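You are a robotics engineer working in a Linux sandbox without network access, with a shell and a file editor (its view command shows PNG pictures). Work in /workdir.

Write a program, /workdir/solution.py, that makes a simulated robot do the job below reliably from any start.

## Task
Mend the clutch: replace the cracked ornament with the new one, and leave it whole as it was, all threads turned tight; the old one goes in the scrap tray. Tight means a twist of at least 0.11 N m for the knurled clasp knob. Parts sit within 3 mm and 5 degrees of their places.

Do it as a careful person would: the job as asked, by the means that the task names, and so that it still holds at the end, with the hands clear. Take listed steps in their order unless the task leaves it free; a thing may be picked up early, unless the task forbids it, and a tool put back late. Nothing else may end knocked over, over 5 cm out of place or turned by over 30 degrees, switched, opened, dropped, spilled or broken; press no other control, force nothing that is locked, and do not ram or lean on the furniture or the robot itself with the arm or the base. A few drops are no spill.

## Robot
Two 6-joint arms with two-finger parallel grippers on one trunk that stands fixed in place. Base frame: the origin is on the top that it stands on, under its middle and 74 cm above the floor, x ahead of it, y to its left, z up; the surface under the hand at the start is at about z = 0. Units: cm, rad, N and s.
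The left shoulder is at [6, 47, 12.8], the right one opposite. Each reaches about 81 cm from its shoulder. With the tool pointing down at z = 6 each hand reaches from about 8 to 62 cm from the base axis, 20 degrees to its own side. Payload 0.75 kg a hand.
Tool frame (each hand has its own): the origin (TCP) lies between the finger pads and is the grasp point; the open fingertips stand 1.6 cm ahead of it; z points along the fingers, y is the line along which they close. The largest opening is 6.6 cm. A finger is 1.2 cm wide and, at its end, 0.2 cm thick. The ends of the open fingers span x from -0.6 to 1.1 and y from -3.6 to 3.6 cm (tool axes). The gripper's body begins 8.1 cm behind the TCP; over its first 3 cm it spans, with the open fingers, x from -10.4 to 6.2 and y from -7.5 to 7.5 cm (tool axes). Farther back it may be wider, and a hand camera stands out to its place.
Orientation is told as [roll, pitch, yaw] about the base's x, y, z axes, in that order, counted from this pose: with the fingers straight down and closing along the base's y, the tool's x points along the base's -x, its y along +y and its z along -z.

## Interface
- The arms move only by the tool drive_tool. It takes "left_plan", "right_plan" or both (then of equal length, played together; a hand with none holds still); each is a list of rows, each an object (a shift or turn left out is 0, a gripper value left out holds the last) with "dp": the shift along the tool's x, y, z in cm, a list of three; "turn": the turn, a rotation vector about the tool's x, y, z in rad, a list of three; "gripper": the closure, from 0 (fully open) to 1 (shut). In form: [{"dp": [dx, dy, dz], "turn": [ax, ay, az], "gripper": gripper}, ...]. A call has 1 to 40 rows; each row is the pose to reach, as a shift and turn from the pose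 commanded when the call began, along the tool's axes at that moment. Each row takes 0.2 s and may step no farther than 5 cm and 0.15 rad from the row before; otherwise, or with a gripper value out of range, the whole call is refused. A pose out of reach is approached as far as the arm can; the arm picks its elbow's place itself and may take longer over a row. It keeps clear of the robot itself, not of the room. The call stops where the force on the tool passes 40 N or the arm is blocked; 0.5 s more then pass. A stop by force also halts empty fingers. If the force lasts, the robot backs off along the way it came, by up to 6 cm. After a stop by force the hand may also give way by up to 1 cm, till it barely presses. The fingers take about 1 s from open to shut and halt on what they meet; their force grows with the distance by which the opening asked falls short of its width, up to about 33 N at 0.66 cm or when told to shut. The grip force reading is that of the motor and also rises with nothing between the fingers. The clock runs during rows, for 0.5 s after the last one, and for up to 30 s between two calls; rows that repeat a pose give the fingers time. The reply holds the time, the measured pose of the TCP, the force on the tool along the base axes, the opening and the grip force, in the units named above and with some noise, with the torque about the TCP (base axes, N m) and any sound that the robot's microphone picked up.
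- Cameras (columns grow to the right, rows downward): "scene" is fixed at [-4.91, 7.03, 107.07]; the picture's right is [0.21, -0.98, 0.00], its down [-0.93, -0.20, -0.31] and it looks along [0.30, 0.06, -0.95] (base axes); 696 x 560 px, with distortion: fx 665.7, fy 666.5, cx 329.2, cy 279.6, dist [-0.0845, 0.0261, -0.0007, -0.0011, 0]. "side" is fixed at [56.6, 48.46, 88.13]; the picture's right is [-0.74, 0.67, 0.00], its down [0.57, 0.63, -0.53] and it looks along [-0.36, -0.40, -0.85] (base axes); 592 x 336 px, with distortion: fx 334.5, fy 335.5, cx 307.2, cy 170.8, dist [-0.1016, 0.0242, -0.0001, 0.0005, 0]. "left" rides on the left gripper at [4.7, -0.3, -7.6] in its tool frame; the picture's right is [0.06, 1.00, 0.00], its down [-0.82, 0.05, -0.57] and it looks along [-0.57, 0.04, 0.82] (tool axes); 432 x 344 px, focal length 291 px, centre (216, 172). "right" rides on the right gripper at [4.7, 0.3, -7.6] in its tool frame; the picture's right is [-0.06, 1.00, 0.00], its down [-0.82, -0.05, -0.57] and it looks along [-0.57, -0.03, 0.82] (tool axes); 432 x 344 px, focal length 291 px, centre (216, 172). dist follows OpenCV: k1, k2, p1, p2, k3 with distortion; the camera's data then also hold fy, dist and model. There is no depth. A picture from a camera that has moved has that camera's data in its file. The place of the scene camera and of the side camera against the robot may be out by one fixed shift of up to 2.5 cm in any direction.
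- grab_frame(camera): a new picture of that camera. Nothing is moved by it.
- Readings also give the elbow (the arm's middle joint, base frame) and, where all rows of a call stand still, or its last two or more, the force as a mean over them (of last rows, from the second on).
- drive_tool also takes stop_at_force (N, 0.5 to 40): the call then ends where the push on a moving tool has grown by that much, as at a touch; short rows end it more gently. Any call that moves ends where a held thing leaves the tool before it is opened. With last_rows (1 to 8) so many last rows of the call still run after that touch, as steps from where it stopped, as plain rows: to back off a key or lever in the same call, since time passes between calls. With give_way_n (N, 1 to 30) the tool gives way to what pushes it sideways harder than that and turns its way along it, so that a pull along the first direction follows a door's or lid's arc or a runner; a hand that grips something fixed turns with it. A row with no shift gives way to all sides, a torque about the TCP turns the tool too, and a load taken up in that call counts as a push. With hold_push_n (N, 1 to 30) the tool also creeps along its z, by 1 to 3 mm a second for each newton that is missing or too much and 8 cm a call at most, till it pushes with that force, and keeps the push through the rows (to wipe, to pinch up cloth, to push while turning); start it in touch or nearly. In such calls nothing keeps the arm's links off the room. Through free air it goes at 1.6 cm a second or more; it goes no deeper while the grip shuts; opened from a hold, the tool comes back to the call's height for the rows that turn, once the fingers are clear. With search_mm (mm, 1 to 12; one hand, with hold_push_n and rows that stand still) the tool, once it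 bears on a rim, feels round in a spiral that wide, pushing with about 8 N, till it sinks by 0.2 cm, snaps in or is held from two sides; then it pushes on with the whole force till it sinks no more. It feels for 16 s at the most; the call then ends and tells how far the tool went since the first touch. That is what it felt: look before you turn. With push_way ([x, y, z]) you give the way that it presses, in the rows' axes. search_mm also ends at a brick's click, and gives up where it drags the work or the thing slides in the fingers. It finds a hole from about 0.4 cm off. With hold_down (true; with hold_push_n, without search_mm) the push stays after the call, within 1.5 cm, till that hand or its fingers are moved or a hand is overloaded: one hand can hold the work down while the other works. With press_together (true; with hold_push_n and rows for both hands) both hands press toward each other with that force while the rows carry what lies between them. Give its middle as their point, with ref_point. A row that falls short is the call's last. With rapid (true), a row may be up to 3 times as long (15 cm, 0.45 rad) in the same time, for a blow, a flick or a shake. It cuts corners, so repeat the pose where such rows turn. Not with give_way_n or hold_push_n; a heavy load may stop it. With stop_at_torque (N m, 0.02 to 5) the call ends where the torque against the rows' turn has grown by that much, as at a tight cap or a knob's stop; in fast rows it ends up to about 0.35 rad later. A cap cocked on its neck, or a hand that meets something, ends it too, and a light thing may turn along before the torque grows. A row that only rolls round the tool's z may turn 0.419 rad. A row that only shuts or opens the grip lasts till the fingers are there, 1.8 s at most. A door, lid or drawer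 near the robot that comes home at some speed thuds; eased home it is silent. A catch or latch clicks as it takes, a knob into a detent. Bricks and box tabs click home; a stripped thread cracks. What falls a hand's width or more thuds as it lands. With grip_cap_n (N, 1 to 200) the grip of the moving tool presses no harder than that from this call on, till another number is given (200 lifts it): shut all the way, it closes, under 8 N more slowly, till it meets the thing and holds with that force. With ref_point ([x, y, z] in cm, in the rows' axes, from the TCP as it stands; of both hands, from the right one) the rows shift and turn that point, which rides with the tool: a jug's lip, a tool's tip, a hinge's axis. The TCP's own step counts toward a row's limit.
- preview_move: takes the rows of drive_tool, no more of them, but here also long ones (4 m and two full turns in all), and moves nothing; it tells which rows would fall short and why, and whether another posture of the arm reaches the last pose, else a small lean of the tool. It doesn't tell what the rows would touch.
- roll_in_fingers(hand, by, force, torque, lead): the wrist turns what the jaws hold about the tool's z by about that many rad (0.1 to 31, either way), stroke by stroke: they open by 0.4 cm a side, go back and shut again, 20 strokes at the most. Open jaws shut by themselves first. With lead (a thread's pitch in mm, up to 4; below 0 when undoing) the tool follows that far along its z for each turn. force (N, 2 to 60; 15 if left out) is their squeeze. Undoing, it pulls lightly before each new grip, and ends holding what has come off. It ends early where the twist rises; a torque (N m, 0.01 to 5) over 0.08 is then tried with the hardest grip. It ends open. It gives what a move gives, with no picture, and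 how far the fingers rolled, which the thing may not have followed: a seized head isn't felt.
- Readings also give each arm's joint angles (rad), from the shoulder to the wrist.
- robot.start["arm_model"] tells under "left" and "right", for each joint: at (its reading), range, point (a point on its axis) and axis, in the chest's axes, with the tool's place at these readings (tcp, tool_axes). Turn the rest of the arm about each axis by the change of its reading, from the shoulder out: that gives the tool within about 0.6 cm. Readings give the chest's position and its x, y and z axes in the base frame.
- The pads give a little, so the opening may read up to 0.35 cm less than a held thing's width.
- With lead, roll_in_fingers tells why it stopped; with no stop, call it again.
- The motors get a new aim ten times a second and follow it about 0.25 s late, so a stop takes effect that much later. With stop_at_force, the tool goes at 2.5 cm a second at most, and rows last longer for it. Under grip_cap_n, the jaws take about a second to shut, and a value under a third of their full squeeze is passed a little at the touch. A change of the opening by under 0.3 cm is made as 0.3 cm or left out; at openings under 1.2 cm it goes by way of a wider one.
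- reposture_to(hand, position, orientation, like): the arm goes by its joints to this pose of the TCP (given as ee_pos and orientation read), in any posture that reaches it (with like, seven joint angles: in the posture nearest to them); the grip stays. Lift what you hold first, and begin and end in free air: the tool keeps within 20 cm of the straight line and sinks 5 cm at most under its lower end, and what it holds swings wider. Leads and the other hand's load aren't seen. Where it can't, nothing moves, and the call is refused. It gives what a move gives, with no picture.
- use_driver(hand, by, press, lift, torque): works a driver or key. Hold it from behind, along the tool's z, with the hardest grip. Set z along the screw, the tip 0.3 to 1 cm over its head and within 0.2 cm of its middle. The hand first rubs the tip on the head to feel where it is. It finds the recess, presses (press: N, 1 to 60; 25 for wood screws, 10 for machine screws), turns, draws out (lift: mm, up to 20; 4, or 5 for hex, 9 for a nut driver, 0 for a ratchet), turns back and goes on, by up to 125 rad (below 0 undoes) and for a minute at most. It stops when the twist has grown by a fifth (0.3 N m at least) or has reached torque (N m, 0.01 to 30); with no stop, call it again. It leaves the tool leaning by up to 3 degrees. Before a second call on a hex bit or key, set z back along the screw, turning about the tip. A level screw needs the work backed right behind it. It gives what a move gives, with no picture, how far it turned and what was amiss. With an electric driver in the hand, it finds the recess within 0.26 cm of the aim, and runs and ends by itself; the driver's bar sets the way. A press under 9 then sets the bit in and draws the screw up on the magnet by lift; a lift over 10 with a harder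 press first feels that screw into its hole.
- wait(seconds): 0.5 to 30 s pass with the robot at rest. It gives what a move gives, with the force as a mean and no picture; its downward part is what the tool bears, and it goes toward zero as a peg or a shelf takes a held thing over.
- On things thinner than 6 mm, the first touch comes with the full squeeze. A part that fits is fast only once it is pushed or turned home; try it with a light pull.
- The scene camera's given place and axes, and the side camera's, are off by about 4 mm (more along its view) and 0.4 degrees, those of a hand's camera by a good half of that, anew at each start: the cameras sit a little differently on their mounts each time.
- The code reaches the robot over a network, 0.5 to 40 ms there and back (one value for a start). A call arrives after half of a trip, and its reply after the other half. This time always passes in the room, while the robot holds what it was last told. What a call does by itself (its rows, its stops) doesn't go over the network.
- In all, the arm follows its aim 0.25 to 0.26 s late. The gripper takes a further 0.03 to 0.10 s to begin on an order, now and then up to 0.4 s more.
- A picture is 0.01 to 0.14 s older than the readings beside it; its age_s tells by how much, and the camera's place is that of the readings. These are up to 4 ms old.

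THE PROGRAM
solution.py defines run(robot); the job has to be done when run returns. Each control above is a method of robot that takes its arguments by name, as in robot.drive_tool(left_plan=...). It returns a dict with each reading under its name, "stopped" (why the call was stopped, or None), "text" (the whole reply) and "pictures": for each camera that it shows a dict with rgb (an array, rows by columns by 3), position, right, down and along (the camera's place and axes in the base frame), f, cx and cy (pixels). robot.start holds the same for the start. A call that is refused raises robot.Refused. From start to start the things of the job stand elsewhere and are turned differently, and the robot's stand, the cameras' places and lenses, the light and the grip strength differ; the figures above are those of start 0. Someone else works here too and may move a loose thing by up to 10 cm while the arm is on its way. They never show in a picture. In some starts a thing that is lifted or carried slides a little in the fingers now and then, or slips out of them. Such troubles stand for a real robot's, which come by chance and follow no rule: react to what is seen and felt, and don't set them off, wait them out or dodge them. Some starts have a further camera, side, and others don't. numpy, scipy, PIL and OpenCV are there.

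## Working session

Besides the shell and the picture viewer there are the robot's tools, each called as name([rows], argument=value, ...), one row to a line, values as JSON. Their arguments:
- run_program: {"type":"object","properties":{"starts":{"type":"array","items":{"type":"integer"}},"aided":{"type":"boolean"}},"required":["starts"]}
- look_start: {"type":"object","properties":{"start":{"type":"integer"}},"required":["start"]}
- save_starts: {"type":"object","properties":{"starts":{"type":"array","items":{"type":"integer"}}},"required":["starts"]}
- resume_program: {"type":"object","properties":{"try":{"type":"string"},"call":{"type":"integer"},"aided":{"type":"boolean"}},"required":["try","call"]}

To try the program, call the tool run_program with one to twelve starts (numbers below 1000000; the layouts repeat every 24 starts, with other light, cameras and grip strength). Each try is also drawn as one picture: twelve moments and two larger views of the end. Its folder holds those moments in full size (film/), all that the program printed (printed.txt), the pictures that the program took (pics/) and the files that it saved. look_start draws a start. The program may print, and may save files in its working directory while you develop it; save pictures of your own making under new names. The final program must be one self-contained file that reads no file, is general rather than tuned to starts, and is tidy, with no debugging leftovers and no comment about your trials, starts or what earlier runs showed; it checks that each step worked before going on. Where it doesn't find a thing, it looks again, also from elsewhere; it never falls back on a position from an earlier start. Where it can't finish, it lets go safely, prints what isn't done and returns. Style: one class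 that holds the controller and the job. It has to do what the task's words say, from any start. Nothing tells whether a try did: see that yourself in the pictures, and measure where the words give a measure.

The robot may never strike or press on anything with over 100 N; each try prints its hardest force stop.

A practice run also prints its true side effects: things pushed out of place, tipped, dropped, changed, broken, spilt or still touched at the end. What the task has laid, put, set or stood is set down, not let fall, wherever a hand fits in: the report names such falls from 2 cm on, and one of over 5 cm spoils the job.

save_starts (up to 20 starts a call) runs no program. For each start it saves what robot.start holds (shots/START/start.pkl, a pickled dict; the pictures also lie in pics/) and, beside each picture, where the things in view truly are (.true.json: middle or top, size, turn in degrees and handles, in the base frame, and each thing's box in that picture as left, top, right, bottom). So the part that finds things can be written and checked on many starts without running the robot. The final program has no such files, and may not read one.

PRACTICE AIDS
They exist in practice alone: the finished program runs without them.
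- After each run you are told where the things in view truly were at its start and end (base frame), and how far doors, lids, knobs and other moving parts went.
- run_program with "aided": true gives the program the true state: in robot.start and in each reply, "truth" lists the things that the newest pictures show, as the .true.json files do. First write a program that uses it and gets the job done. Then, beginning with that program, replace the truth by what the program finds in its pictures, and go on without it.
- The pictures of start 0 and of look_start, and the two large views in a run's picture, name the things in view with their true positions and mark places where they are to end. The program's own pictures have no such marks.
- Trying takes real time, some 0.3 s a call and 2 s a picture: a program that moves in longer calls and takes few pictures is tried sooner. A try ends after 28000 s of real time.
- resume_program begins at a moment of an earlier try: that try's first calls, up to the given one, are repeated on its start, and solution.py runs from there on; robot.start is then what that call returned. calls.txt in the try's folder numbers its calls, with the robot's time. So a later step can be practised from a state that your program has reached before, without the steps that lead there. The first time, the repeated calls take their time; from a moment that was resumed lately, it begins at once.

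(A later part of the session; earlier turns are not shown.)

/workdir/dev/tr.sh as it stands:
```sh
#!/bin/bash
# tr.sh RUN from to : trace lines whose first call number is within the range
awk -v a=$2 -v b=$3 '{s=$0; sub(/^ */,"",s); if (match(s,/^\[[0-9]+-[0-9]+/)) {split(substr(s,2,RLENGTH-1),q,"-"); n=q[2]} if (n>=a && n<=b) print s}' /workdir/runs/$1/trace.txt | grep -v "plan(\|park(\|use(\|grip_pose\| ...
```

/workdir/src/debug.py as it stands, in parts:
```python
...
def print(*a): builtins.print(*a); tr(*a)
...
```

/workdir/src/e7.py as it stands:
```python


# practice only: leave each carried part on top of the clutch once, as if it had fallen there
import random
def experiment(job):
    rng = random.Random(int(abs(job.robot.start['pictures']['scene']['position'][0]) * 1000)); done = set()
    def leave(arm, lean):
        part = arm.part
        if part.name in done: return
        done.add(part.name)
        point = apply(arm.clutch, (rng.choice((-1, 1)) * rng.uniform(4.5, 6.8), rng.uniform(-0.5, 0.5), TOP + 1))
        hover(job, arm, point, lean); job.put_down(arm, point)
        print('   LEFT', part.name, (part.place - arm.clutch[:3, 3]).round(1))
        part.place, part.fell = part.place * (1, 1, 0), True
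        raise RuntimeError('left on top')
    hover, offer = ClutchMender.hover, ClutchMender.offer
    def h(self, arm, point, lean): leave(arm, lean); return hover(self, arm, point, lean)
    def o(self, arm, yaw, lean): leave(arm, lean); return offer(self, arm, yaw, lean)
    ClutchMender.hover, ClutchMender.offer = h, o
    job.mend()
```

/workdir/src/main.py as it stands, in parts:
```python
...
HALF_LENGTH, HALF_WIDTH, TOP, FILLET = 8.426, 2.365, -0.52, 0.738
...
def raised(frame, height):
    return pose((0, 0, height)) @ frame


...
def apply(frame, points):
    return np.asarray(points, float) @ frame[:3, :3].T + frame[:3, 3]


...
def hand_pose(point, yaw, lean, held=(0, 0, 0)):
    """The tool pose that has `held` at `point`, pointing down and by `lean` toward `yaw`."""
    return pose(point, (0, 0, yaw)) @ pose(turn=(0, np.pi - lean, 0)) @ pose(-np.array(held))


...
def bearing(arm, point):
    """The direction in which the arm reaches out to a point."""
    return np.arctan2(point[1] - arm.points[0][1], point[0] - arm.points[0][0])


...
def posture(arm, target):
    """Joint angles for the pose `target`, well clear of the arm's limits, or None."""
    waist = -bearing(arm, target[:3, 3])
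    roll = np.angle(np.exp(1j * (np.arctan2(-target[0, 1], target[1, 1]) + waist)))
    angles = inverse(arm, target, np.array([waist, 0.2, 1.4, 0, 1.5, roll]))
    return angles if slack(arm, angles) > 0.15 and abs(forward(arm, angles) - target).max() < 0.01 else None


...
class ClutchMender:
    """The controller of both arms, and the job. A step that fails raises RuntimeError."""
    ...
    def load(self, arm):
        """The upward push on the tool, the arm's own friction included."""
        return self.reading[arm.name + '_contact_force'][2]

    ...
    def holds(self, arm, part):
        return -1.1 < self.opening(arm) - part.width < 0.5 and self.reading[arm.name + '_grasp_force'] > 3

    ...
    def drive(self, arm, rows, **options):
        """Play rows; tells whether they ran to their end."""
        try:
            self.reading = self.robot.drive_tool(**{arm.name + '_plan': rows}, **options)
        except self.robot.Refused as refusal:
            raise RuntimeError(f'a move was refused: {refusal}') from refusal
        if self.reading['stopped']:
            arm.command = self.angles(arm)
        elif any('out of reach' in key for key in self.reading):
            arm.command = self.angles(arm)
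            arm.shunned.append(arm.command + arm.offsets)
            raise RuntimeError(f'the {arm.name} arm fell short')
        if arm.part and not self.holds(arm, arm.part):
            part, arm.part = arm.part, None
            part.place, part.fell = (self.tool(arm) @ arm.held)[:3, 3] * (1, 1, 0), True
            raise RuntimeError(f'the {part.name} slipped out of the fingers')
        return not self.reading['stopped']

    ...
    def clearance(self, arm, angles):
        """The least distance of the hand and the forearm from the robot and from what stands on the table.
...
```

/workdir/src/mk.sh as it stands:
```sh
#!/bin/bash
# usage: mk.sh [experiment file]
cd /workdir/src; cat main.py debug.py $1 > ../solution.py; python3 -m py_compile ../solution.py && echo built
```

run_program(starts=[102], aided=true)

```text
start 102: the program ran to its end; ended at 665 s after 539 calls; force stops 0; side effects: none; picture: runs/035_start102/film.png
truly, at the start (base frame, cm): ornament middle [16.6, -20.5, 1.0], turned 36.0 degrees; knurled clasp knob middle [24.0, 0.0, 15.1], turned -90.0 degrees; cracked ornament middle [24.0, 0.0, 13.1], turned -90.0 degrees; scrap tray top [17.6, 25.8, 0.4], turned -79.0 degrees; box clutch middle [24.0, 0.0, 8.0], turned -90.0 degrees; scrap tray middle [17.6, 25.8, 1.3], turned -79.0 degrees; leaflet middle [67.1, 0.7, 13.3], turned -93.0 degrees
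truly, at the end (base frame, cm): ornament middle [24.0, 0.1, 13.1], turned -151.0 degrees; knurled clasp knob middle [24.0, 0.1, 15.1], turned -37.0 degrees; cracked ornament middle [18.4, 26.3, 1.4], turned -118.0 degrees; scrap tray top [17.6, 25.8, 0.4], turned -79.0 degrees; scrap tray middle [17.6, 25.8, 1.3], turned -79.0 degrees; repair ticket middle [60.4, -33.0, 3.1], turned -90.0 degrees
Could not take the knob off: the left hand has no room for the knob there.
      !! 90 drive_tool stopped in row 1 (left hand): the held thing left the tool; the commanded pose is now the measured one [('heard', 'thud')]
the knob slipped out of the fingers.
   LEFT cracked ornament [-0.4  5.8  0.7]
Could not put the cracked ornament in the tray: left on top.
Could not fit the new ornament: the right hand has no room for the new ornament there.
      [515-531 t654] tighten(left) -> 0.25
The clutch is mended.
real 607 cpu 57 sim 665.0
```

```bash
cd /workdir; dev/tr.sh 035_start102 78 330 200 | grep -v "slide\|settle\|watch_\|centre\|first_sight" | head -70
```

```text
[79-79 t117] grasp(left,knob,T[24.31  0.43 15.7 ]z[0.3 0.2]) rel [0.06 0.01 3.47] tilt 0.1 TRUE [0.  0.  3.4] tilt 0 yaw -140.0 cl [23.9, 0.1, 8.0] 0 undone 36.9 tw 0.08 open 2.32 F [1.0, -1.7, 0.6] M
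[77-79 t117] regrip(left,-2.60)
[80-80 t120] stroke(left,2.60) -> True rel [-0.2  -0.06  3.57] tilt 1.0 TRUE [0.  0.  3.5] tilt 2 yaw 155.0 cl [23.9, 0.1, 8.0] 0 undone 42.1 tw -0.08 open 2.29 F [0.6, -2.6, 0.5] M [0.02, 0.05, -0.08
[81-89 t126] lift_off(left) -> True
[90-89 t126] free_spot(left,knob,-0.02) -> [14.53  6.18  1.24]
[90-89 t126] hover(left,[24.73 -5.35 12.76],-0.02) -> RAISED
[90-89 t126] set_aside(left) -> RAISED
[15-89 t126] take_knob_off(False) -> RAISED
Could not take the knob off: the left hand has no room for the knob there.
[90-89 t126] free_spot(left,knob,-0.02) -> [14.53  6.18  1.24]
!! 90 drive_tool stopped in row 1 (left hand): the held thing left the tool; the commanded pose is now the measured one [('heard', 'thud')]
[90-90 t128] hover(left,[14.53  6.18  1.24],-0.02) -> RAISED
[90-90 t128] set_aside(left) -> RAISED
the knob slipped out of the fingers.
[90-94 t138] let_go()
[95-99 t146] height_on_stud(left,knob) hits 152 share 0.94
[103-103 t151] search(knob,1.00,[24.4   0.64  0.  ],..) -> [36.77  5.47  1.  ]
[100-103 t151] find(knob)
[95-103 t151] take_knob_off(True)
[104-118 t167] reach_stud(left,cracked ornament,0)
[119-119 t169] grasp(left,cracked ornament,T[24.13  0.54 13.3 ]z[0.5 0. ]) rel [-0.05  0.02  1.1 ] tilt 0.0 TRUE [-0.1  0.   1. ] tilt 0 yaw -90.0 cl [23.9, 0.1, 8.0] 0 undone 42.1 tw 0.08 open 3.65 F
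[120-135 t179] lift_off(left) -> True
[104-135 t179] take_old_ornament_off() -> {arm=left lean=0 yaws=[0.00,-0.75]}
[136-138 t183] hover(left,[23.73  6.3  12.76],0)
[139-152 t194] put_down(left,[23.73  6.3  12.76])
LEFT cracked ornament [-0.4  5.8  0.7]
[104-152 t194] scrap_old_ornament(False) -> RAISED
Could not put the cracked ornament in the tray: left on top.
[153-156 t201] let_go()
[157-161 t208] height_on_stud(left,cracked ornament) hits 102 share 0.74
[162-164 t213] search(tray,2.50,[17.98 26.28  0.4 ],..) -> T[17.95 26.4   0.4 ]z[0. 0.]
[162-164 t213] find_tray()
[165-165 t213] find(cracked ornament)
[167-171 t223] spot(left,cracked ornament) -> True hits 76 share 0.79 rest [23.8   6.34 13.17] axis [-0.  0.  1.] TRUE [23.6, 5.8, 12.7] tilt 0
[174-174 t226] stays(left,cracked ornament) -> True hits 63 share 0.66 rest [23.64  6.28 13.22] axis [-0.  0.  1.] TRUE [23.6, 5.8, 12.7] tilt 0
[185-185 t234] stays(left,cracked ornament) -> True hits 44 share 0.46 rest [23.66  6.31 13.08] axis [-0.  0.  1.] TRUE [23.6, 5.8, 12.7] tilt 0
[172-185 t234] reach_table(left,cracked ornament,T[23.97  6.24 14.12]z[ 0. -0.]) -> True
[186-186 t235] grasp(left,cracked ornament,T[23.66  6.31 13.08]z[0. 0.]) TRUE [23.6, 6.0, 12.7] tilt 0 undone 42.1 tw 0.02 open 3.65 F [0.2, 2.1, 3.0] M [0.01, -0.12, 0.02]
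[166-187 t237] pick_up(left,cracked ornament,0) -> True
[166-187 t237] fetch(cracked ornament,[17.95 26.4   1.4 ],[left,right]) -> {arm=left lean=0 yaws=[-0.55,-0.75]}
[188-190 t242] hover(left,[17.95 26.4   1.64],0)
[191-191 t242] over_tray(left,1.20) -> True
[192-204 t253] put_down(left,[17.95 26.4   1.64])
[157-208 t259] scrap_old_ornament(True)
[209-213 t269] search(new ornament,1.00,None,..) -> [ 16.89 -19.97   1.  ]
[209-213 t269] find(new ornament)
[214-222 t285] calibrate(right) dq [ 0.18 -0.08 -0.35  1.5  -0.72 -2.75] floor 0.26
[224-231 t297] spot(right,new ornament) -> True hits 3 share 0.44 rest [ 17.39 -20.67   1.38] axis [-0. -0.  1.] TRUE [16.6, -20.5, 1.0] tilt 0
[234-234 t299] stays(right,new ornament) -> True hits 20 share 0.81 rest [ 17.35 -20.67   1.42] axis [-0.  0.  1.] TRUE [16.6, -20.5, 1.0] tilt 0
[240-240 t303] stays(right,new ornament) -> True hits 16 share 0.72 rest [ 17.35 -20.68   1.31] axis [-0.  0.  1.] TRUE [16.6, -20.5, 1.0] tilt 0
[232-240 t303] reach_table(right,new ornament,T[ 17.47 -20.49   2.33]z[0. 0.]) -> True
[241-241 t304] grasp(right,new ornament,T[ 17.35 -20.68   1.31]z[0. 0.]) TRUE [16.6, -20.4, 1.0] tilt 0 undone 42.1 tw 0.07 open 3.45 F [-0.6, 1.0, 4.0] M [0.03, 0.11, 0.07]
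[214-243 t306] pick_up(right,new ornament,0) -> True
[214-243 t306] fetch(new ornament,[24.18  0.56 13.33],[left,right]) -> {arm=right lean=0 yaws=[1.19,0.01]}
[244-243 t306] hover(right,[25.6   5.82 12.85],0) -> RAISED
[209-243 t306] fit_new_ornament(False) -> RAISED
Could not fit the new ornament: the right hand has no room for the new ornament there.
[245-244 t307] free_spot(right,new ornament,0.00) -> [14.53 -2.22  1.26]
[245-248 t315] hover(right,[14.53 -2.22  1.26],0.00)
[249-261 t326] put_down(right,[14.53 -2.22  1.26])
[245-261 t326] set_aside(right)
[244-264 t335] let_go()
[265-269 t343] height_on_stud(right,new ornament) hits 2 share 0.11
[270-272 t348] search(new ornament,1.00,[14.54 -2.1   1.27],..) -> [13.85 -1.36  1.  ]
[270-272 t348] find(new ornament)
[274-280 t363] spot(left,new ornament) -> True hits 3 share 0.50 rest [11.71 -5.71  1.36] axis [-0. -0.  1.] TRUE [10.9, -7.0, 1.0] tilt 0
[273-280 t363] pick_up(left,new ornament,0) -> False
[282-287 t376] spot(left,new ornament) -> True hits 3 share 0.57 rest [  9.65 -10.07   1.51] axis [0. 0. 1.] TRUE [9.3, -10.2, 1.0] tilt 0
[281-287 t376] pick_up(left,new ornament,0) -> False
[289-296 t389] spot(left,new ornament) -> True hits 3 share 0.50 rest [  9.55 -10.05   1.42] axis [0. 0. 1.] TRUE [9.3, -10.2, 1.0] tilt 0
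```

```bash
cd /workdir; cat > /tmp/x.py <<'E'
import sys,pickle,warnings; warnings.simplefilter('ignore')
sys.path.insert(0,'/workdir/src')
from main import *
np.set_printoptions(precision=2,suppress=True,linewidth=170)
S=pickle.load(open('/workdir/runs/035_start102/snaps.pkl','rb'))
job=ClutchMender.__new__(ClutchMender); vars(job).update(pickle.load(open('/workdir/runs/035_start102/job.pkl','rb')))
vars(job).update(pickle.loads(S[89])); arm=job.arms[0]; p=np.array([24.73,-5.35,12.76]); print(arm.clutch[:3,3])
for yaw in bearing(arm,p)+np.arange(-2.4,2.5,0.6):
    f=hand_pose(p,yaw,0,job.knob.grip); q=posture(arm,f); h=posture(arm,raised(f,4.5)); print(round(yaw,2),q,h,None if q is None else job.clearance(arm,q))
E
python3 /tmp/x.py
```

```text
[24.22  0.46 12.29]
-3.63 [ 1.23  0.81  0.62 -0.    1.72 -2.4 ] None 0.6767227876924107
-3.03 [ 1.23  0.81  0.61 -0.    1.72 -1.8 ] None 0.054643700585521926
-2.43 [ 1.23  0.82  0.6  -0.    1.73 -1.2 ] None 0.6892929024023751
-1.83 [ 1.23  0.82  0.59 -0.    1.73 -0.6 ] None 0.6818649786207125
-1.23 [ 1.23  0.83  0.58  0.    1.73 -0.  ] None 0.6754449088806087
-0.63 [1.23 0.82 0.59 0.   1.73 0.6 ] None 0.6750023447754288
-0.03 [1.23 0.82 0.6  0.   1.73 1.2 ] None 0.15198603601643146
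0.57 [1.23 0.81 0.61 0.   1.72 1.8 ] None 0.5870158669644664
1.17 [1.23 0.81 0.62 0.   1.72 2.4 ] None 0.6816420609028881
```

```bash
cd /workdir; python3 - <<'E'
p='src/e7.py'; s=open(p).read()
s=s.replace("point = apply(arm.clutch, (rng.choice((-1, 1)) * rng.uniform(4.5, 6.8), rng.uniform(-0.5, 0.5), TOP + 1))","x, y = rng.uniform(4.3, 6.8), rng.uniform(-0.5, 0.5)\n        point = min((apply(arm.clutch, (side * x, y, TOP + 1)) for side in (-1, 1)), key=lambda p: norm(p - arm.points[0]))")
open(p,'w').write(s)
E
src/mk.sh e7.py
```

```text
built
```

run_program(starts=[98,44,105], aided=true)

```text
start 98: the program ran to its end; ended at 806 s after 649 calls; force stops 0; side effects: none; picture: runs/036_start98/film.png
truly, at the start (base frame, cm): ornament middle [40.6, -8.0, 1.0], turned 121.0 degrees; knurled clasp knob middle [29.0, 0.0, 15.1], turned -90.0 degrees; cracked ornament middle [29.0, 0.0, 13.1], turned -90.0 degrees; scrap tray top [28.4, 34.4, 0.4], turned -128.0 degrees; box clutch middle [29.0, 0.0, 8.0], turned -90.0 degrees; scrap tray middle [28.4, 34.4, 1.3], turned -128.0 degrees; leaflet middle [60.1, -3.4, 13.3], turned -75.0 degrees
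truly, at the end (base frame, cm): 
   LEFT knob [-0.3  5.7  0.6]
Could not take the knob off: left on top.
      !! 164 drive_tool None [('heard', 'thud')]
   LEFT cracked ornament [0.1 5.  2.5]
Could not put the cracked ornament in the tray: left on top.
Could not put the cracked ornament in the tray: the cracked ornament is not where it was.
   LEFT new ornament [ 0.3 -4.6  0.7]
Could not fit the new ornament: left on top.
Could not fit the new ornament: the new ornament slipped out of the fingers.
      !! 340 drive_tool None [('heard', 'thud')]
      [624-641 t794] tighten(right) -> 0.26
The clutch is mended.
real 740 cpu 68 sim 805.6

start 44: the program ran to its end; ended at 508 s after 374 calls; force stops 0; side effects: none; picture: runs/036_start44/film.png
truly, at the start (base frame, cm): ornament middle [27.2, -21.2, 1.0], turned -13.0 degrees; knurled clasp knob middle [24.0, 5.0, 15.1], turned -90.0 degrees; cracked ornament middle [24.0, 5.0, 13.1], turned -90.0 degrees; scrap tray top [40.6, 32.2, 0.4], turned -59.0 degrees; box clutch middle [24.0, 5.0, 8.0], turned -90.0 degrees; scrap tray middle [40.6, 32.2, 1.3], turned -59.0 degrees; leaflet middle [64.1, 8.9, 13.3], turned -95.0 degrees
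truly, at the end (base frame, cm): ornament middle [27.2, -21.2, 1.0], turned -13.0 degrees; knurled clasp knob middle [24.1, 11.2, 12.7], turned 44.0 degrees; cracked ornament middle [23.4, 8.8, 13.4], turned 166.0 degrees; scrap tray top [40.6, 32.2, 0.4], turned -59.0 degrees; scrap tray middle [40.6, 32.2, 1.3], turned -59.0 degrees
   LEFT knob [0.1 6.2 0.6]
Could not take the knob off: left on top.
   LEFT cracked ornament [-0.2  5.4  2.7]
Could not put the cracked ornament in the tray: left on top.
Could not put the cracked ornament in the tray: the cracked ornament is not where it was.
Could not put the cracked ornament in the tray: the cracked ornament is not where it was.
Could not put the cracked ornament in the tray: the cracked ornament is not where it was.
Could not put the cracked ornament in the tray: the cracked ornament is not where it was.
Could not put the cracked ornament in the tray: the cracked ornament is not where it was.
Could not put the cracked ornament in the tray: the cracked ornament is not where it was.
Could not put the cracked ornament in the tray: the cracked ornament is not where it was.
Could not put the cracked ornament in the tray: the cracked ornament is not where it was.
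Could not put the cracked ornament in the tray: the cracked ornament is not where it was.
Not done: put the cracked ornament in the tray; fit the new ornament; screw the knob on tight.
real 445 cpu 71 sim 507.8

start 105: the program ran to its end; ended at 550 s after 376 calls; force stops 0; side effects: none; picture: runs/036_start105/film.png
truly, at the start (base frame, cm): ornament middle [18.8, -4.8, 1.0], turned 50.0 degrees; knurled clasp knob middle [29.0, 0.0, 15.1], turned -90.0 degrees; cracked ornament middle [29.0, 0.0, 13.1], turned -90.0 degrees; scrap tray top [38.7, 32.8, 0.4], turned -83.0 degrees; box clutch middle [29.0, 0.0, 8.0], turned -90.0 degrees; scrap tray middle [38.7, 32.8, 1.3], turned -83.0 degrees; leaflet middle [68.6, 12.5, 13.3], turned -86.0 degrees
truly, at the end (base frame, cm): ornament middle [18.8, -4.8, 1.0], turned 50.0 degrees; knurled clasp knob middle [29.0, 5.8, 12.7], turned 29.0 degrees; cracked ornament middle [30.5, 3.8, 13.3], turned -151.0 degrees; scrap tray top [38.7, 32.8, 0.4], turned -83.0 degrees; scrap tray middle [38.7, 32.8, 1.3], turned -83.0 degrees
   LEFT knob [-0.   5.9  0.6]
Could not take the knob off: left on top.
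   LEFT cracked ornament [0.1 5.7 2.7]
Could not put the cracked ornament in the tray: left on top.
Could not put the cracked ornament in the tray: the cracked ornament is not where it was.
Could not put the cracked ornament in the tray: the cracked ornament is not where it was.
Could not put the cracked ornament in the tray: the cracked ornament is not where it was.
Could not put the cracked ornament in the tray: the cracked ornament is not where it was.
Could not put the cracked ornament in the tray: the cracked ornament is not where it was.
Could not put the cracked ornament in the tray: the cracked ornament is not where it was.
Could not put the cracked ornament in the tray: the cracked ornament is not where it was.
Could not put the cracked ornament in the tray: the cracked ornament is not where it was.
Could not put the cracked ornament in the tray: the cracked ornament is not where it was.
Not done: put the cracked ornament in the tray; fit the new ornament; screw the knob on tight.
real 482 cpu 84 sim 550.0
```

```bash
cd /workdir; dev/tr.sh 036_start98 300 345 220 | grep -v "settle\|centre\|first_sight" | head -40; echo; dev/tr.sh 036_start98 90 125 200 | grep "find(\|search"; dev/tr.sh 036_start98 440 560 200 | grep "spot\|stays\|grasp(.*knob" | head -8
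```

```text
[290-303 t386] slide(right,[ 0.32 -0.02  0.8 ],T[29.93 -5.17 12.86]z[0. 0.],-1.50,0.40,0.40) -> False TRUE [40.6, -8.0, 1.0] tilt 0
[290-305 t390] put_down(right,[29.93 -5.17 12.86])
LEFT new ornament [ 0.3 -4.6  0.7]
[251-305 t390] fit_new_ornament(False) -> RAISED
Could not fit the new ornament: left on top.
[306-309 t396] let_go()
[313-312 t401] watch_clutch(right,..,True) -> False hits 53 share 0.46 clutch T[29.75 -0.42 12.39]z[ 0.1 -0.1]
[315-314 t404] watch_clutch(right,..,True) -> False hits 54 share 0.48 clutch T[29.75 -0.42 12.39]z[ 0.1 -0.1]
[310-314 t404] height_on_stud(right,new ornament) hits 54 share 0.48
[315-317 t409] find(new ornament)
[319-323 t419] spot(right,new ornament) -> True hits 3 share 0.38 rest [30.09 -4.99 13.04] axis [0. 0. 1.] TRUE [40.6, -8.0, 1.0] tilt 0
[326-326 t423] stays(right,new ornament) -> True hits 19 share 0.85 rest [30.06 -5.04 13.06] axis [0. 0. 1.] TRUE [40.6, -8.0, 1.0] tilt 0
[329-333 t428] slide(right,[0.2  0.   0.95],T[30.06 -5.04 13.06]z[0. 0.],0,0.12,0.40) -> True
[334-334 t428] stays(right,new ornament) -> True hits 16 share 0.72 rest [30.07 -5.01 12.91] axis [0. 0. 1.] TRUE [40.6, -8.0, 1.0] tilt 0
[324-334 t428] reach_table(right,new ornament,T[30.19 -4.82 13.99]z[0. 0.]) -> True
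[335-335 t429] grasp(right,new ornament,T[30.07 -5.01 12.91]z[0. 0.]) TRUE [40.6, -8.0, 1.0] tilt 0 undone 42.1 tw -0.03 open 3.41 F [5.3, 7.6, 2.7] M [-0.06, 0.06, -0.03]
[338-337 t431] watch_held(right,..) -> True hits 15 share 0.67 held T[ 0.15 -0.02  0.97]z[ 0.4 -0.1] TRUE [40.6, -8.0, 1.0] tilt 0
[318-337 t431] pick_up(right,new ornament,0) -> True
[318-337 t431] fetch(new ornament,[29.75 -0.42 13.39],[left,right]) -> {arm=right lean=0 yaws=[1.06,1.10]}
[338-338 t432] offer(right,1.10,0) -> RAISED
[310-338 t432] fit_new_ornament(True) -> RAISED
Could not fit the new ornament: the new ornament slipped out of the fingers.
!! 340 drive_tool None [('heard', 'thud')]
[339-341 t438] let_go()
[345-344 t443] watch_clutch(right,..,True) -> True hits 95 share 0.81 clutch T[29.83 -0.47 12.24]z[ 0.2 -0. ]

[468-472 t587] spot(left,knob) -> True hits 59 share 0.74 rest [29.13  6.08 13.32] axis [-0.  0.  1.] TRUE [28.7, 5.8, 12.7] tilt 0
[476-476 t591] stays(left,knob) -> True hits 55 share 0.69 rest [29.08  6.17 12.95] axis [-0.  0.  1.] TRUE [28.7, 5.8, 12.7] tilt 0
[482-482 t595] stays(left,knob) -> True hits 51 share 0.64 rest [29.15  6.17 12.8 ] axis [0. 0. 1.] TRUE [28.7, 5.8, 12.7] tilt 0
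[483-483 t597] grasp(left,knob,T[29.15  6.17 12.8 ]z[0. 0.]) TRUE [28.7, 5.8, 12.7] tilt 0 undone 42.1 tw 0.01 open 2.42 F [1.2, -2.9, 3.0] M [0.09, 0.05, 0.01]
[486-485 t598] free_spot(left,knob,-0.01) -> [15.64 -3.41  1.11]
[507-513 t636] spot(right,knob) -> True hits 69 share 0.86 rest [16.07 -3.99  1.62] axis [-0.  0.  1.] TRUE [28.7, 5.8, 12.7] tilt 0
[517-517 t640] stays(right,knob) -> True hits 63 share 0.79 rest [16.01 -4.05  1.55] axis [-0.  0.  1.] TRUE [28.7, 5.8, 12.7] tilt 0
[529-529 t649] stays(right,knob) -> True hits 60 share 0.75 rest [16.02 -4.09  1.32] axis [-0.  0.  1.] TRUE [28.7, 5.8, 12.7] tilt 0
```

```bash
cd /workdir; cat > dev/i3.py <<'E'
import sys,pickle
L=[e for e in pickle.load(open(f'/workdir/runs/{sys.argv[1]}/log.pkl','rb')) if e[0]!='state']
for i in range(int(sys.argv[2]),int(sys.argv[3])+1):
    n,k,r=L[i]
    if n=='drive_tool':
        h='left' if 'left_plan' in k else 'right'; print(i,r['time'],h,len(k[h+'_plan']),r[h+'_ee_pos'],'open',r[h+'_opening'],'grip',r[h+'_grasp_force'],r.get('heard'),r['stopped'],[(t['name'],t['centre']) for t in r.get('truth',[]) if 'centre' in t and ('orn' in t['name'] or 'knob' in t['name'])])
E
python3 dev/i3.py 036_start98 335 342
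```

```text
335 429.4 right 1 [29.34, -4.46, 14.06] open 3.41 grip 33.6 None None []
336 430.9 right 5 [29.14, -4.78, 16.22] open 3.41 grip 32.8 None None []
338 432.1 right 2 [29.02, -5.05, 20.84] open 3.56 grip 0.4 None None []
339 432.9 left 1 [28.02, 44.73, 28.55] open 6.6 grip 0.0 None None []
340 434.0 right 1 [29.03, -4.97, 21.1] open 6.6 grip 0.0 thud None []
341 437.7 right 15 [27.86, -44.15, 28.73] open 6.6 grip 0.1 None None []
342 441.8 right 16 [26.68, -2.7, 21.16] open 6.6 grip 0.0 None None []
```

```bash
cd /workdir; cat > dev/i4.py <<'E'
import sys,pickle,glob,re
for d in sorted(glob.glob('/workdir/runs/02*')+glob.glob('/workdir/runs/03*')):
    try: L=[e for e in pickle.load(open(d+'/log.pkl','rb')) if e[0]!='state']
    except Exception: continue
    held={}
    for i,(n,k,r) in enumerate(L):
        if n!='drive_tool': continue
        h='left' if 'left_plan' in k else 'right'; g=[row['gripper'] for row in k[h+'_plan'] if 'gripper' in row]
        o,f=r[h+'_opening'],r[h+'_grasp_force']
        if g: held[h]=(o,f) if g[-1]==1 and o>1.5 else None; continue
        if held.get(h) and (f<held[h][1]*0.6 or abs(o-held[h][0])>0.35 or 'left the' in str(r['stopped'])):
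            nxt=[(e[2].get(h+'_opening'),e[2].get(h+'_grasp_force'),e[2].get('heard')) for e in L[i+1:i+4] if e[0]=='drive_tool']
            print(d[14:],i,held[h],'->',o,f,'z',r[h+'_ee_pos'][2],r.get('heard'),str(r['stopped'])[-95:-45],nxt); held[h]=None
E
python3 dev/i4.py
```

```text
024_start2 86 (2.4, 26.9) -> 2.43 0.4 z 17.98 None  [(0.0, 17.1, None), (6.57, 0.0, None), (6.57, 0.0, None)]
024_start20 82 (2.35, 21.9) -> 0.0 16.6 z 19.67 None in row 14 (left hand): the held thing left the too [(6.54, 0.0, None), (6.54, 0.1, None), (6.54, 0.1, None)]
025_start20 159 (3.66, 21.3) -> 3.74 0.3 z 21.1 None  [(6.56, 0.1, None), (6.56, 0.1, None), (6.56, 0.0, None)]
025_start31 76 (2.39, 32.7) -> 2.05 0.0 z 17.79 None  [(6.59, 0.1, None), (6.59, 0.0, None), (6.59, 0.1, None)]
025_start31 106 (2.39, 32.9) -> 0.0 19.5 z 16.64 None in row 11 (left hand): the held thing left the too [(6.57, 0.1, None), (6.57, 0.1, None), (6.57, 0.1, None)]
025_start31 137 (2.39, 33.2) -> 0.0 20.8 z 17.0 None in row 12 (left hand): the held thing left the too [(6.55, 0.0, None), (6.55, 0.1, None), (6.55, 0.0, None)]
025_start31 210 (3.63, 33.2) -> 3.78 0.1 z 15.87 None  [(6.59, 0.2, None), (6.59, 0.1, None), (6.59, 0.0, None)]
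025_start9 259 (2.39, 33.0) -> 0.0 26.2 z 18.46 thud  in row 7 (left hand): the held thing left the too [(6.54, 0.2, None), (6.54, 0.1, None), (6.54, 0.1, None)]
027_start41 80 (2.4, 23.6) -> 0.0 15.6 z 20.11 None  in row 1 (left hand): the held thing left the too [(6.59, 0.0, None), (6.59, 0.1, None), (6.59, 0.1, None)]
027_start44 479 (2.32, 23.0) -> 0.0 18.0 z 4.77 None  in row 4 (left hand): the held thing left the too [(6.6, 0.0, None), (6.6, 0.1, None), (6.6, 0.1, None)]
027_start44 524 (2.34, 23.3) -> 2.36 1.0 z 3.1 None  [(6.56, 0.1, None), (6.56, 0.1, None), (6.56, 0.1, None)]
027_start44 599 (2.4, 22.6) -> 1.72 0.0 z 4.39 None  [(6.6, 0.0, None), (6.6, 0.0, None), (6.6, 0.1, None)]
027_start44 628 (2.36, 23.1) -> 0.0 18.5 z 16.43 None  in row 5 (left hand): the held thing left the too [(6.6, 0.1, None), (6.6, 0.0, None), (6.6, 0.1, None)]
027_start47 96 (2.4, 20.6) -> 0.0 15.6 z 21.3 thud n row 17 (right hand): the held thing left the too [(0.0, 15.1, None), (6.6, 0.1, None), (6.6, 0.0, None)]
027_start47 278 (2.4, 20.2) -> 0.0 13.8 z 21.33 thud n row 14 (right hand): the held thing left the too [(0.0, 13.6, None), (6.6, 0.0, None), (6.6, 0.1, None)]
027_start47 670 (2.4, 20.1) -> 0.0 16.0 z 4.26 None in row 4 (right hand): the held thing left the too [(0.0, 16.3, None), (6.6, 0.1, None), (6.6, 0.1, None)]
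027_start47 904 (2.31, 20.1) -> 0.0 15.2 z 3.49 None in row 5 (right hand): the held thing left the too [(0.0, 15.7, None), (6.6, 0.1, None), (6.6, 0.0, None)]
027_start47 1458 (2.37, 20.0) -> 0.0 15.9 z 18.11 None in row 1 (right hand): the held thing left the too [(0.0, 15.9, None), (6.6, 0.0, None), (6.6, 0.1, None)]
028_start55 79 (2.41, 32.5) -> 2.11 0.0 z 17.92 None  [(6.55, 0.1, None), (6.55, 0.1, None), (6.55, 0.1, None)]
028_start57 271 (2.39, 32.8) -> 0.0 23.6 z 16.88 None imit at 40 N (the readings are from after the stop [(6.57, 0.0, None), (6.57, 0.1, None), (6.57, 0.2, None)]
028_start59 244 (2.29, 31.7) -> 0.0 23.0 z 12.56 None  in row 4 (left hand): the held thing left the too [(6.57, 0.1, None), (6.57, 0.0, None), (6.57, 0.2, None)]
028_start59 447 (2.4, 31.5) -> 0.0 22.2 z 7.33 thud  in row 6 (left hand): the held thing left the too [(6.6, 0.2, None), (6.6, 0.0, None), (6.6, 0.1, None)]
029_start65 85 (2.38, 32.6) -> 0.0 22.3 z 6.54 thud  in row 7 (left hand): the held thing left the too [(6.59, 0.0, None), (6.59, 0.1, None), (6.59, 0.0, None)]
034_start102 94 (2.38, 32.8) -> 0.0 21.4 z 18.99 None  in row 1 (left hand): the held thing left the too [(6.61, 0.1, None), (6.61, 0.0, None), (6.61, 0.1, None)]
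034_start98 130 (3.63, 33.4) -> 3.75 0.4 z 18.0 None  [(6.6, 0.0, None), (6.6, 0.1, None), (6.6, 0.0, None)]
035_start102 90 (2.32, 32.7) -> 0.0 20.1 z 21.57 thud  in row 1 (left hand): the held thing left the too [(6.61, 0.0, None), (6.61, 0.0, None), (6.61, 0.1, None)]
036_start98 338 (3.41, 33.6) -> 3.56 0.4 z 20.84 None  [(3.41, 32.6, None), (6.6, 0.0, 'thud'), (6.6, 0.1, None)]
```

```bash
cd /workdir; cat > /tmp/ed.py <<'E'
p='/workdir/src/main.py'; s=open(p).read()
def rep(a,b,n=1):
    global s
    assert s.count(a)==n,(s.count(a),a); s=s.replace(a,b)
rep('''        if arm.part and not self.holds(arm, arm.part):
            part, arm.part''','''        if arm.part and not self.holds(arm, arm.part):  # it may only have slid a little
            self.reading = dict(self.robot.wait(seconds=1.5), stopped=self.reading['stopped'])
        if arm.part and not self.holds(arm, arm.part):
            part, arm.part''')
open(p,'w').write(s)
E
python3 /tmp/ed.py; sed -n '/def drive/,/def follow/p' src/main.py; cp src/main.py src/main_v10.py; src/mk.sh e6.py
```

```text
    def drive(self, arm, rows, **options):
        """Play rows; tells whether they ran to their end."""
        try:
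            self.reading = self.robot.drive_tool(**{arm.name + '_plan': rows}, **options)
        except self.robot.Refused as refusal:
            raise RuntimeError(f'a move was refused: {refusal}') from refusal
        if self.reading['stopped']:
            arm.command = self.angles(arm)
        elif any('out of reach' in key for key in self.reading):
            arm.command = self.angles(arm)
            arm.shunned.append(arm.command + arm.offsets)
            raise RuntimeError(f'the {arm.name} arm fell short')
        if arm.part and not self.holds(arm, arm.part):  # it may only have slid a little
            self.reading = dict(self.robot.wait(seconds=1.5), stopped=self.reading['stopped'])
        if arm.part and not self.holds(arm, arm.part):
            part, arm.part = arm.part, None
            part.place, part.fell = (self.tool(arm) @ arm.held)[:3, 3] * (1, 1, 0), True
            raise RuntimeError(f'the {part.name} slipped out of the fingers')
        return not self.reading['stopped']

    def follow(self, arm, command, step=3.0):
built
```

run_program(starts=[96,97,98,100,102,95,106,107], aided=true)

```text
start 96: the program ran to its end; ended at 804 s after 629 calls; force stops 0; side effects: clasp knob was dropped, not set down; picture: runs/037_start96/film.png
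truly, at the start (base frame, cm): ornament middle [36.8, -8.2, 1.0], turned -28.0 degrees; knurled clasp knob middle [19.0, 10.0, 15.1], turned -90.0 degrees; cracked ornament middle [19.0, 10.0, 13.1], turned -90.0 degrees; scrap tray top [30.2, 29.9, 0.4], turned -72.0 degrees; scrap tray middle [30.2, 29.9, 1.3], turned -72.0 degrees; box clutch middle [19.0, 10.0, 8.0], turned -90.0 degrees; leaflet middle [61.6, 14.7, 13.3], turned -95.0 degrees
truly, at the end (base frame, cm): ornament middle [19.0, 9.9, 13.1], turned -59.0 degrees; knurled clasp knob middle [19.0, 10.0, 15.1], turned 52.0 degrees; cracked ornament middle [29.6, 29.8, 1.4], turned -26.0 degrees; scrap tray top [30.2, 29.9, 0.4], turned -72.0 degrees; scrap tray middle [30.2, 29.9, 1.3], turned -72.0 degrees; box clutch middle [19.0, 10.0, 8.0], turned -91.0 degrees; repair ticket middle [55.4, -23.0, 3.1], turned -90.0 degrees
      !! 82 drive_tool None [('heard', 'thud')]
   DROP 82 knob [13.  1.  9.]
Could not take the knob off: the knob slipped out of the fingers.
      !! 136 drive_tool None [('heard', 'thud, thud')]
   DROP 136 cracked ornament [ 6. 10.  9.]
Could not put the cracked ornament in the tray: the cracked ornament slipped out of the fingers.
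   DROP 228 new ornament [ 18. -18.   4.]
Could not fit the new ornament: the new ornament slipped out of the fingers.
      !! 410 drive_tool None [('heard', 'thud')]
   DROP 410 knob [ 12. -13.  10.]
Could not screw the knob on tight: the knob slipped out of the fingers.
      [585-601 t776] tighten(left) -> 0.17
      [608-622 t794] tighten(left) -> 0.26
The clutch is mended.
real 734 cpu 68 sim 803.5

start 97: the program ran to its end; ended at 653 s after 474 calls; force stops 0; side effects: clasp knob was dropped, not set down; picture: runs/037_start97/film.png
truly, at the start (base frame, cm): ornament middle [25.2, -13.5, 1.0], turned -37.0 degrees; knurled clasp knob middle [14.0, 5.0, 15.1], turned -90.0 degrees; cracked ornament middle [14.0, 5.0, 13.1], turned -90.0 degrees; scrap tray top [22.6, 26.1, 0.4], turned -96.0 degrees; leaflet middle [47.4, 16.2, 13.3], turned -76.0 degrees; scrap tray middle [22.6, 26.1, 1.3], turned -96.0 degrees; ribbon reel middle [60.8, 50.0, 1.3], turned -40.0 degrees; repair ticket middle [50.4, -28.0, 3.1], turned -90.0 degrees; thread spool middle [62.0, 61.0, 2.8], turned -90.0 degrees
truly, at the end (base frame, cm): 
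      !! 81 drive_tool None [('heard', 'thud')]
   DROP 81 knob [5. 0. 9.]
Could not take the knob off: the knob slipped out of the fingers.
      !! 128 drive_tool None [('heard', 'thud')]
   DROP 128 cracked ornament [ 5. 12.  9.]
Could not put the cracked ornament in the tray: the cracked ornament slipped out of the fingers.
      !! 222 drive_tool None [('heard', 'thud')]
   DROP 222 new ornament [ 5. -9.  9.]
Could not fit the new ornament: the new ornament slipped out of the fingers.
      !! 315 drive_tool None [('heard', 'thud')]
   DROP 315 knob [16. -4.  8.]
Could not screw the knob on tight: the knob slipped out of the fingers.
Could not screw the knob on tight: the knob is not where it was.
Could not screw the knob on tight: no arm can take the knob there.
Could not screw the knob on tight: no arm can take the knob there.
Could not screw the knob on tight: no arm can take the knob there.
Could not screw the knob on tight: no arm can take the knob there.
Could not screw the knob on tight: no arm can take the knob there.
Could not screw the knob on tight: no arm can take the knob there.
Could not screw the knob on tight: no arm can take the knob there.
Could not screw the knob on tight: no arm can take the knob there.
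Not done: screw the knob on tight.
real 603 cpu 81 sim 653.4

start 98: the program ran to its end; ended at 915 s after 723 calls; force stops 0; side effects: none; picture: runs/037_start98/film.png
truly, at the start (base frame, cm): ornament middle [40.6, -8.0, 1.0], turned 121.0 degrees; knurled clasp knob middle [29.0, 0.0, 15.1], turned -90.0 degrees; cracked ornament middle [29.0, 0.0, 13.1], turned -90.0 degrees; scrap tray top [28.4, 34.4, 0.4], turned -128.0 degrees; box clutch middle [29.0, 0.0, 8.0], turned -90.0 degrees; scrap tray middle [28.4, 34.4, 1.3], turned -128.0 degrees; leaflet middle [60.1, -3.4, 13.3], turned -75.0 degrees
truly, at the end (base frame, cm): ornament middle [29.0, 0.1, 13.1], turned -4.0 degrees; knurled clasp knob middle [29.0, 0.1, 15.1], turned -11.0 degrees; cracked ornament middle [29.7, 34.3, 1.4], turned -1.0 degrees; scrap tray top [28.4, 34.4, 0.4], turned -128.0 degrees; scrap tray middle [28.4, 34.4, 1.3], turned -128.0 degrees
      !! 85 drive_tool None [('heard', 'thud')]
   DROP 85 knob [-11.   2.   8.]
Could not take the knob off: the knob slipped out of the fingers.
   DROP 128 cracked ornament [ 1. 10.  8.]
Could not put the cracked ornament in the tray: the cracked ornament slipped out of the fingers.
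   DROP 232 new ornament [11. -9. 10.]
Could not fit the new ornament: the new ornament slipped out of the fingers.
      !! 338 drive_tool stopped in row 5 (left hand): the held thing left the tool; the commanded pose is now the measured one []
Could not screw the knob on tight: the knob slipped out of the fingers.
   DROP 371 knob [ 5. 21.  0.]
Could not screw the knob on tight: the knob slipped out of the fingers.
Could not screw the knob on tight: the left arm cannot rise here.
the left arm cannot rise here.
      [701-715 t904] tighten(right) -> 0.32
The clutch is mended.
real 839 cpu 93 sim 915.4

start 100: the program ran to its end; ended at 391 s after 275 calls; force stops 0; side effects: clasp stone old was dropped, not set down; picture: runs/037_start100/film.png
truly, at the start (base frame, cm): ornament middle [43.3, -4.9, 1.0], turned -160.0 degrees; knurled clasp knob middle [24.0, 5.0, 15.1], turned -90.0 degrees; cracked ornament middle [24.0, 5.0, 13.1], turned -90.0 degrees; scrap tray top [35.0, 27.1, 0.4], turned -70.0 degrees; box clutch middle [24.0, 5.0, 8.0], turned -90.0 degrees; scrap tray middle [35.0, 27.1, 1.3], turned -70.0 degrees; leaflet middle [64.4, 10.0, 13.3], turned -95.0 degrees
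truly, at the end (base frame, cm): ornament middle [43.3, -4.9, 1.0], turned -160.0 degrees; knurled clasp knob middle [17.5, 21.2, 1.2], turned -119.0 degrees; cracked ornament middle [15.5, 38.8, 1.0], turned 77.0 degrees; scrap tray top [35.0, 27.1, 0.4], turned -70.0 degrees; scrap tray middle [35.0, 27.1, 1.3], turned -70.0 degrees
      !! 89 drive_tool None [('heard', 'thud')]
   DROP 89 knob [-1. -0.  8.]
Could not take the knob off: the knob slipped out of the fingers.
      !! 137 drive_tool None [('heard', 'thud')]
   DROP 137 cracked ornament [3. 5. 9.]
Could not put the cracked ornament in the tray: the cracked ornament slipped out of the fingers.
Could not put the cracked ornament in the tray: no arm can take the cracked ornament there.
Could not put the cracked ornament in the tray: no arm can take the cracked ornament there.
Could not put the cracked ornament in the tray: no arm can take the cracked ornament there.
Could not put the cracked ornament in the tray: no arm can take the cracked ornament there.
Could not put the cracked ornament in the tray: no arm can take the cracked ornament there.
Could not put the cracked ornament in the tray: no arm can take the cracked ornament there.
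Could not put the cracked ornament in the tray: no arm can take the cracked ornament there.
Could not put the cracked ornament in the tray: no arm can take the cracked ornament there.
Could not put the cracked ornament in the tray: no arm can take the cracked ornament there.
Not done: put the cracked ornament in the tray; fit the new ornament; screw the knob on tight.
real 384 cpu 65 sim 390.6

start 102: the program ran to its end; ended at 1130 s after 819 calls; force stops 0; side effects: none; picture: runs/037_start102/film.png
truly, at the start (base frame, cm): ornament middle [16.6, -20.5, 1.0], turned 36.0 degrees; knurled clasp knob middle [24.0, 0.0, 15.1], turned -90.0 degrees; cracked ornament middle [24.0, 0.0, 13.1], turned -90.0 degrees; scrap tray top [17.6, 25.8, 0.4], turned -79.0 degrees; box clutch middle [24.0, 0.0, 8.0], turned -90.0 degrees; scrap tray middle [17.6, 25.8, 1.3], turned -79.0 degrees; leaflet middle [67.1, 0.7, 13.3], turned -93.0 degrees
truly, at the end (base frame, cm): ornament middle [16.6, -20.5, 1.0], turned 36.0 degrees; knurled clasp knob middle [16.9, 2.1, 1.0], turned 137.0 degrees; cracked ornament middle [24.4, 0.1, 15.2], turned -94.0 degrees; scrap tray top [17.6, 25.8, 0.4], turned -79.0 degrees; scrap tray middle [17.6, 25.8, 1.3], turned -79.0 degrees; repair ticket middle [60.4, -33.0, 3.1], turned -90.0 degrees
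      !! 93 drive_tool None [('heard', 'thud')]
   DROP 93 knob [-11.   3.   8.]
Could not take the knob off: the knob slipped out of the fingers.
   DROP 142 cracked ornament [-1.  5.  8.]
Could not put the cracked ornament in the tray: the cracked ornament slipped out of the fingers.
Could not put the cracked ornament in the tray: the cracked ornament is not to be seen.
Could not put the cracked ornament in the tray: the cracked ornament is not to be seen.
Could not put the cracked ornament in the tray: the cracked ornament is not to be seen.
Could not put the cracked ornament in the tray: the cracked ornament is not to be seen.
Could not put the cracked ornament in the tray: the cracked ornament is not to be seen.
Could not put the cracked ornament in the tray: the cracked ornament is not to be seen.
Could not put the cracked ornament in the tray: the cracked ornament is not to be seen.
Could not put the cracked ornament in the tray: the cracked ornament is not to be seen.
Could not put the cracked ornament in the tray: the cracked ornament is not to be seen.
Not done: put the cracked ornament in the tray; fit the new ornament; screw the knob on tight.
real 900 cpu 111 sim 1130.2

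start 95: the program ran to its end; ended at 1034 s after 766 calls; force stops 0; side effects: clasp knob was dropped, not set down; picture: runs/037_start95/film.png
truly, at the start (base frame, cm): ornament middle [40.5, -1.1, 1.0], turned -132.0 degrees; knurled clasp knob middle [29.0, 0.0, 15.1], turned -90.0 degrees; cracked ornament middle [29.0, 0.0, 13.1], turned -90.0 degrees; scrap tray top [31.4, 30.8, 0.4], turned -72.0 degrees; box clutch middle [29.0, 0.0, 8.0], turned -90.0 degrees; scrap tray middle [31.4, 30.8, 1.3], turned -72.0 degrees; leaflet middle [65.1, 11.2, 13.3], turned -100.0 degrees
truly, at the end (base frame, cm): ornament middle [29.1, -0.1, 13.1], turned -122.0 degrees; knurled clasp knob middle [29.0, -0.1, 15.1], turned 55.0 degrees; cracked ornament middle [30.8, 30.3, 1.4], turned -109.0 degrees; scrap tray top [31.4, 30.8, 0.4], turned -72.0 degrees; scrap tray middle [31.4, 30.8, 1.3], turned -72.0 degrees
      !! 102 drive_tool None [('heard', 'thud')]
   DROP 102 knob [-11.  -3.   3.]
Could not take the knob off: the knob slipped out of the fingers.
   DROP 143 cracked ornament [ 1. 14.  8.]
Could not put the cracked ornament in the tray: the cracked ornament slipped out of the fingers.
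      !! 240 drive_tool None [('heard', 'thud')]
   DROP 240 new ornament [10. -6.  9.]
Could not fit the new ornament: the new ornament slipped out of the fingers.
      !! 435 drive_tool None [('heard', 'thud')]
   DROP 435 knob [-10.  14.   9.]
Could not screw the knob on tight: the knob slipped out of the fingers.
      !! 469 drive_tool None [('left hand out of reach, approached as far as the arm can', 'row 18 (row 18: the arm is stretched; short by 0.5 cm and 0.017 rad)')]
Could not screw the knob on tight: the left arm fell short.
      !! 518 drive_tool stopped in row 4 (right hand): the held thing left the tool; the commanded pose is now the measured one [('heard', 'thud')]
Could not screw the knob on tight: the knob slipped out of the fingers.
      [689-707 t979] tighten(right) -> 0.17
      [714-731 t1000] tighten(right) -> 0.15
      [739-758 t1023] tighten(right) -> 0.20
The clutch is mended.
real 936 cpu 107 sim 1034.1

start 106: the program ran to its end; ended at 825 s after 634 calls; force stops 0; side effects: clasp knob was dropped, not set down; picture: runs/037_start106/film.png
truly, at the start (base frame, cm): ornament middle [43.3, 0.7, 1.0], turned -177.0 degrees; knurled clasp knob middle [29.0, 10.0, 15.1], turned -90.0 degrees; cracked ornament middle [29.0, 10.0, 13.1], turned -90.0 degrees; scrap tray top [24.4, 36.5, 0.4], turned -84.0 degrees; box clutch middle [29.0, 10.0, 8.0], turned -90.0 degrees; scrap tray middle [24.4, 36.5, 1.3], turned -84.0 degrees; leaflet middle [63.1, 21.6, 13.3], turned -79.0 degrees
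truly, at the end (base frame, cm): ornament middle [29.1, 10.0, 13.1], turned -151.0 degrees; knurled clasp knob middle [29.1, 9.9, 15.1], turned -48.0 degrees; cracked ornament middle [24.3, 36.1, 1.4], turned 130.0 degrees; scrap tray top [24.4, 36.5, 0.4], turned -84.0 degrees; scrap tray middle [24.4, 36.5, 1.3], turned -84.0 degrees; box clutch middle [29.1, 9.9, 8.0], turned -90.0 degrees
Could not take the knob off: the knob slipped out of the fingers.
      !! 120 drive_tool None [('heard', 'thud')]
   DROP 120 knob [-5. -0.  8.]
Could not take the knob off: the knob slipped out of the fingers.
      !! 174 drive_tool None [('heard', 'thud')]
   DROP 174 cracked ornament [-3. 19.  9.]
Could not put the cracked ornament in the tray: the cracked ornament slipped out of the fingers.
   DROP 263 new ornament [14. -9.  9.]
Could not fit the new ornament: the new ornament slipped out of the fingers.
Could not fit the new ornament: the fingers did not get hold of the new ornament.
      !! 462 drive_tool None [('heard', 'thud')]
   DROP 462 knob [-18.   7.   9.]
Could not screw the knob on tight: the knob slipped out of the fingers.
      [612-627 t815] tighten(left) -> 0.22
The clutch is mended.
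real 755 cpu 67 sim 824.5

start 107: the program ran to its end; ended at 855 s after 592 calls; force stops 0; side effects: none; picture: runs/037_start107/film.png
truly, at the start (base frame, cm): ornament middle [30.8, -15.4, 1.0], turned -24.0 degrees; knurled clasp knob middle [29.0, 10.0, 15.1], turned -90.0 degrees; cracked ornament middle [29.0, 10.0, 13.1], turned -90.0 degrees; scrap tray top [24.2, 35.5, 0.4], turned -68.0 degrees; scrap tray middle [24.2, 35.5, 1.3], turned -68.0 degrees; box clutch middle [29.0, 10.0, 8.0], turned -90.0 degrees; leaflet middle [61.0, 12.1, 13.3], turned -92.0 degrees
truly, at the end (base frame, cm): ornament middle [28.9, 10.1, 13.1], turned 119.0 degrees; knurled clasp knob middle [21.6, 5.1, 1.2], turned -142.0 degrees; cracked ornament middle [23.4, 35.2, 1.4], turned -71.0 degrees; scrap tray top [24.1, 36.0, 0.4], turned -69.0 degrees; scrap tray middle [24.1, 36.0, 1.3], turned -69.0 degrees; box clutch middle [28.9, 10.1, 8.0], turned -90.0 degrees
      !! 92 drive_tool None [('heard', 'thud')]
   DROP 92 knob [-11.  -0.  -1.]
Could not take the knob off: the knob slipped out of the fingers.
      !! 142 drive_tool None [('heard', 'thud')]
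   DROP 142 cracked ornament [-4. 22.  9.]
Could not put the cracked ornament in the tray: the cracked ornament slipped out of the fingers.
      !! 235 drive_tool None [('heard', 'thud')]
   DROP 235 new ornament [  1. -25.  10.]
Could not fit the new ornament: the new ornament slipped out of the fingers.
Could not screw the knob on tight: the right hand has no room to set the knob upright.
Could not screw the knob on tight: the right hand has no room to set the knob upright.
Could not screw the knob on tight: the right hand has no room to set the knob upright.
Could not screw the knob on tight: the left hand has no room to set the knob upright.
Could not screw the knob on tight: the left hand has no room to set the knob upright.
Could not screw the knob on tight: the left hand has no room to set the knob upright.
Could not screw the knob on tight: the left hand has no room to set the knob upright.
Could not screw the knob on tight: the left hand has no room to set the knob upright.
Could not screw the knob on tight: the left hand has no room to set the knob upright.
Could not screw the knob on tight: the left hand has no room to set the knob upright.
Not done: screw the knob on tight.
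real 731 cpu 109 sim 854.7
```

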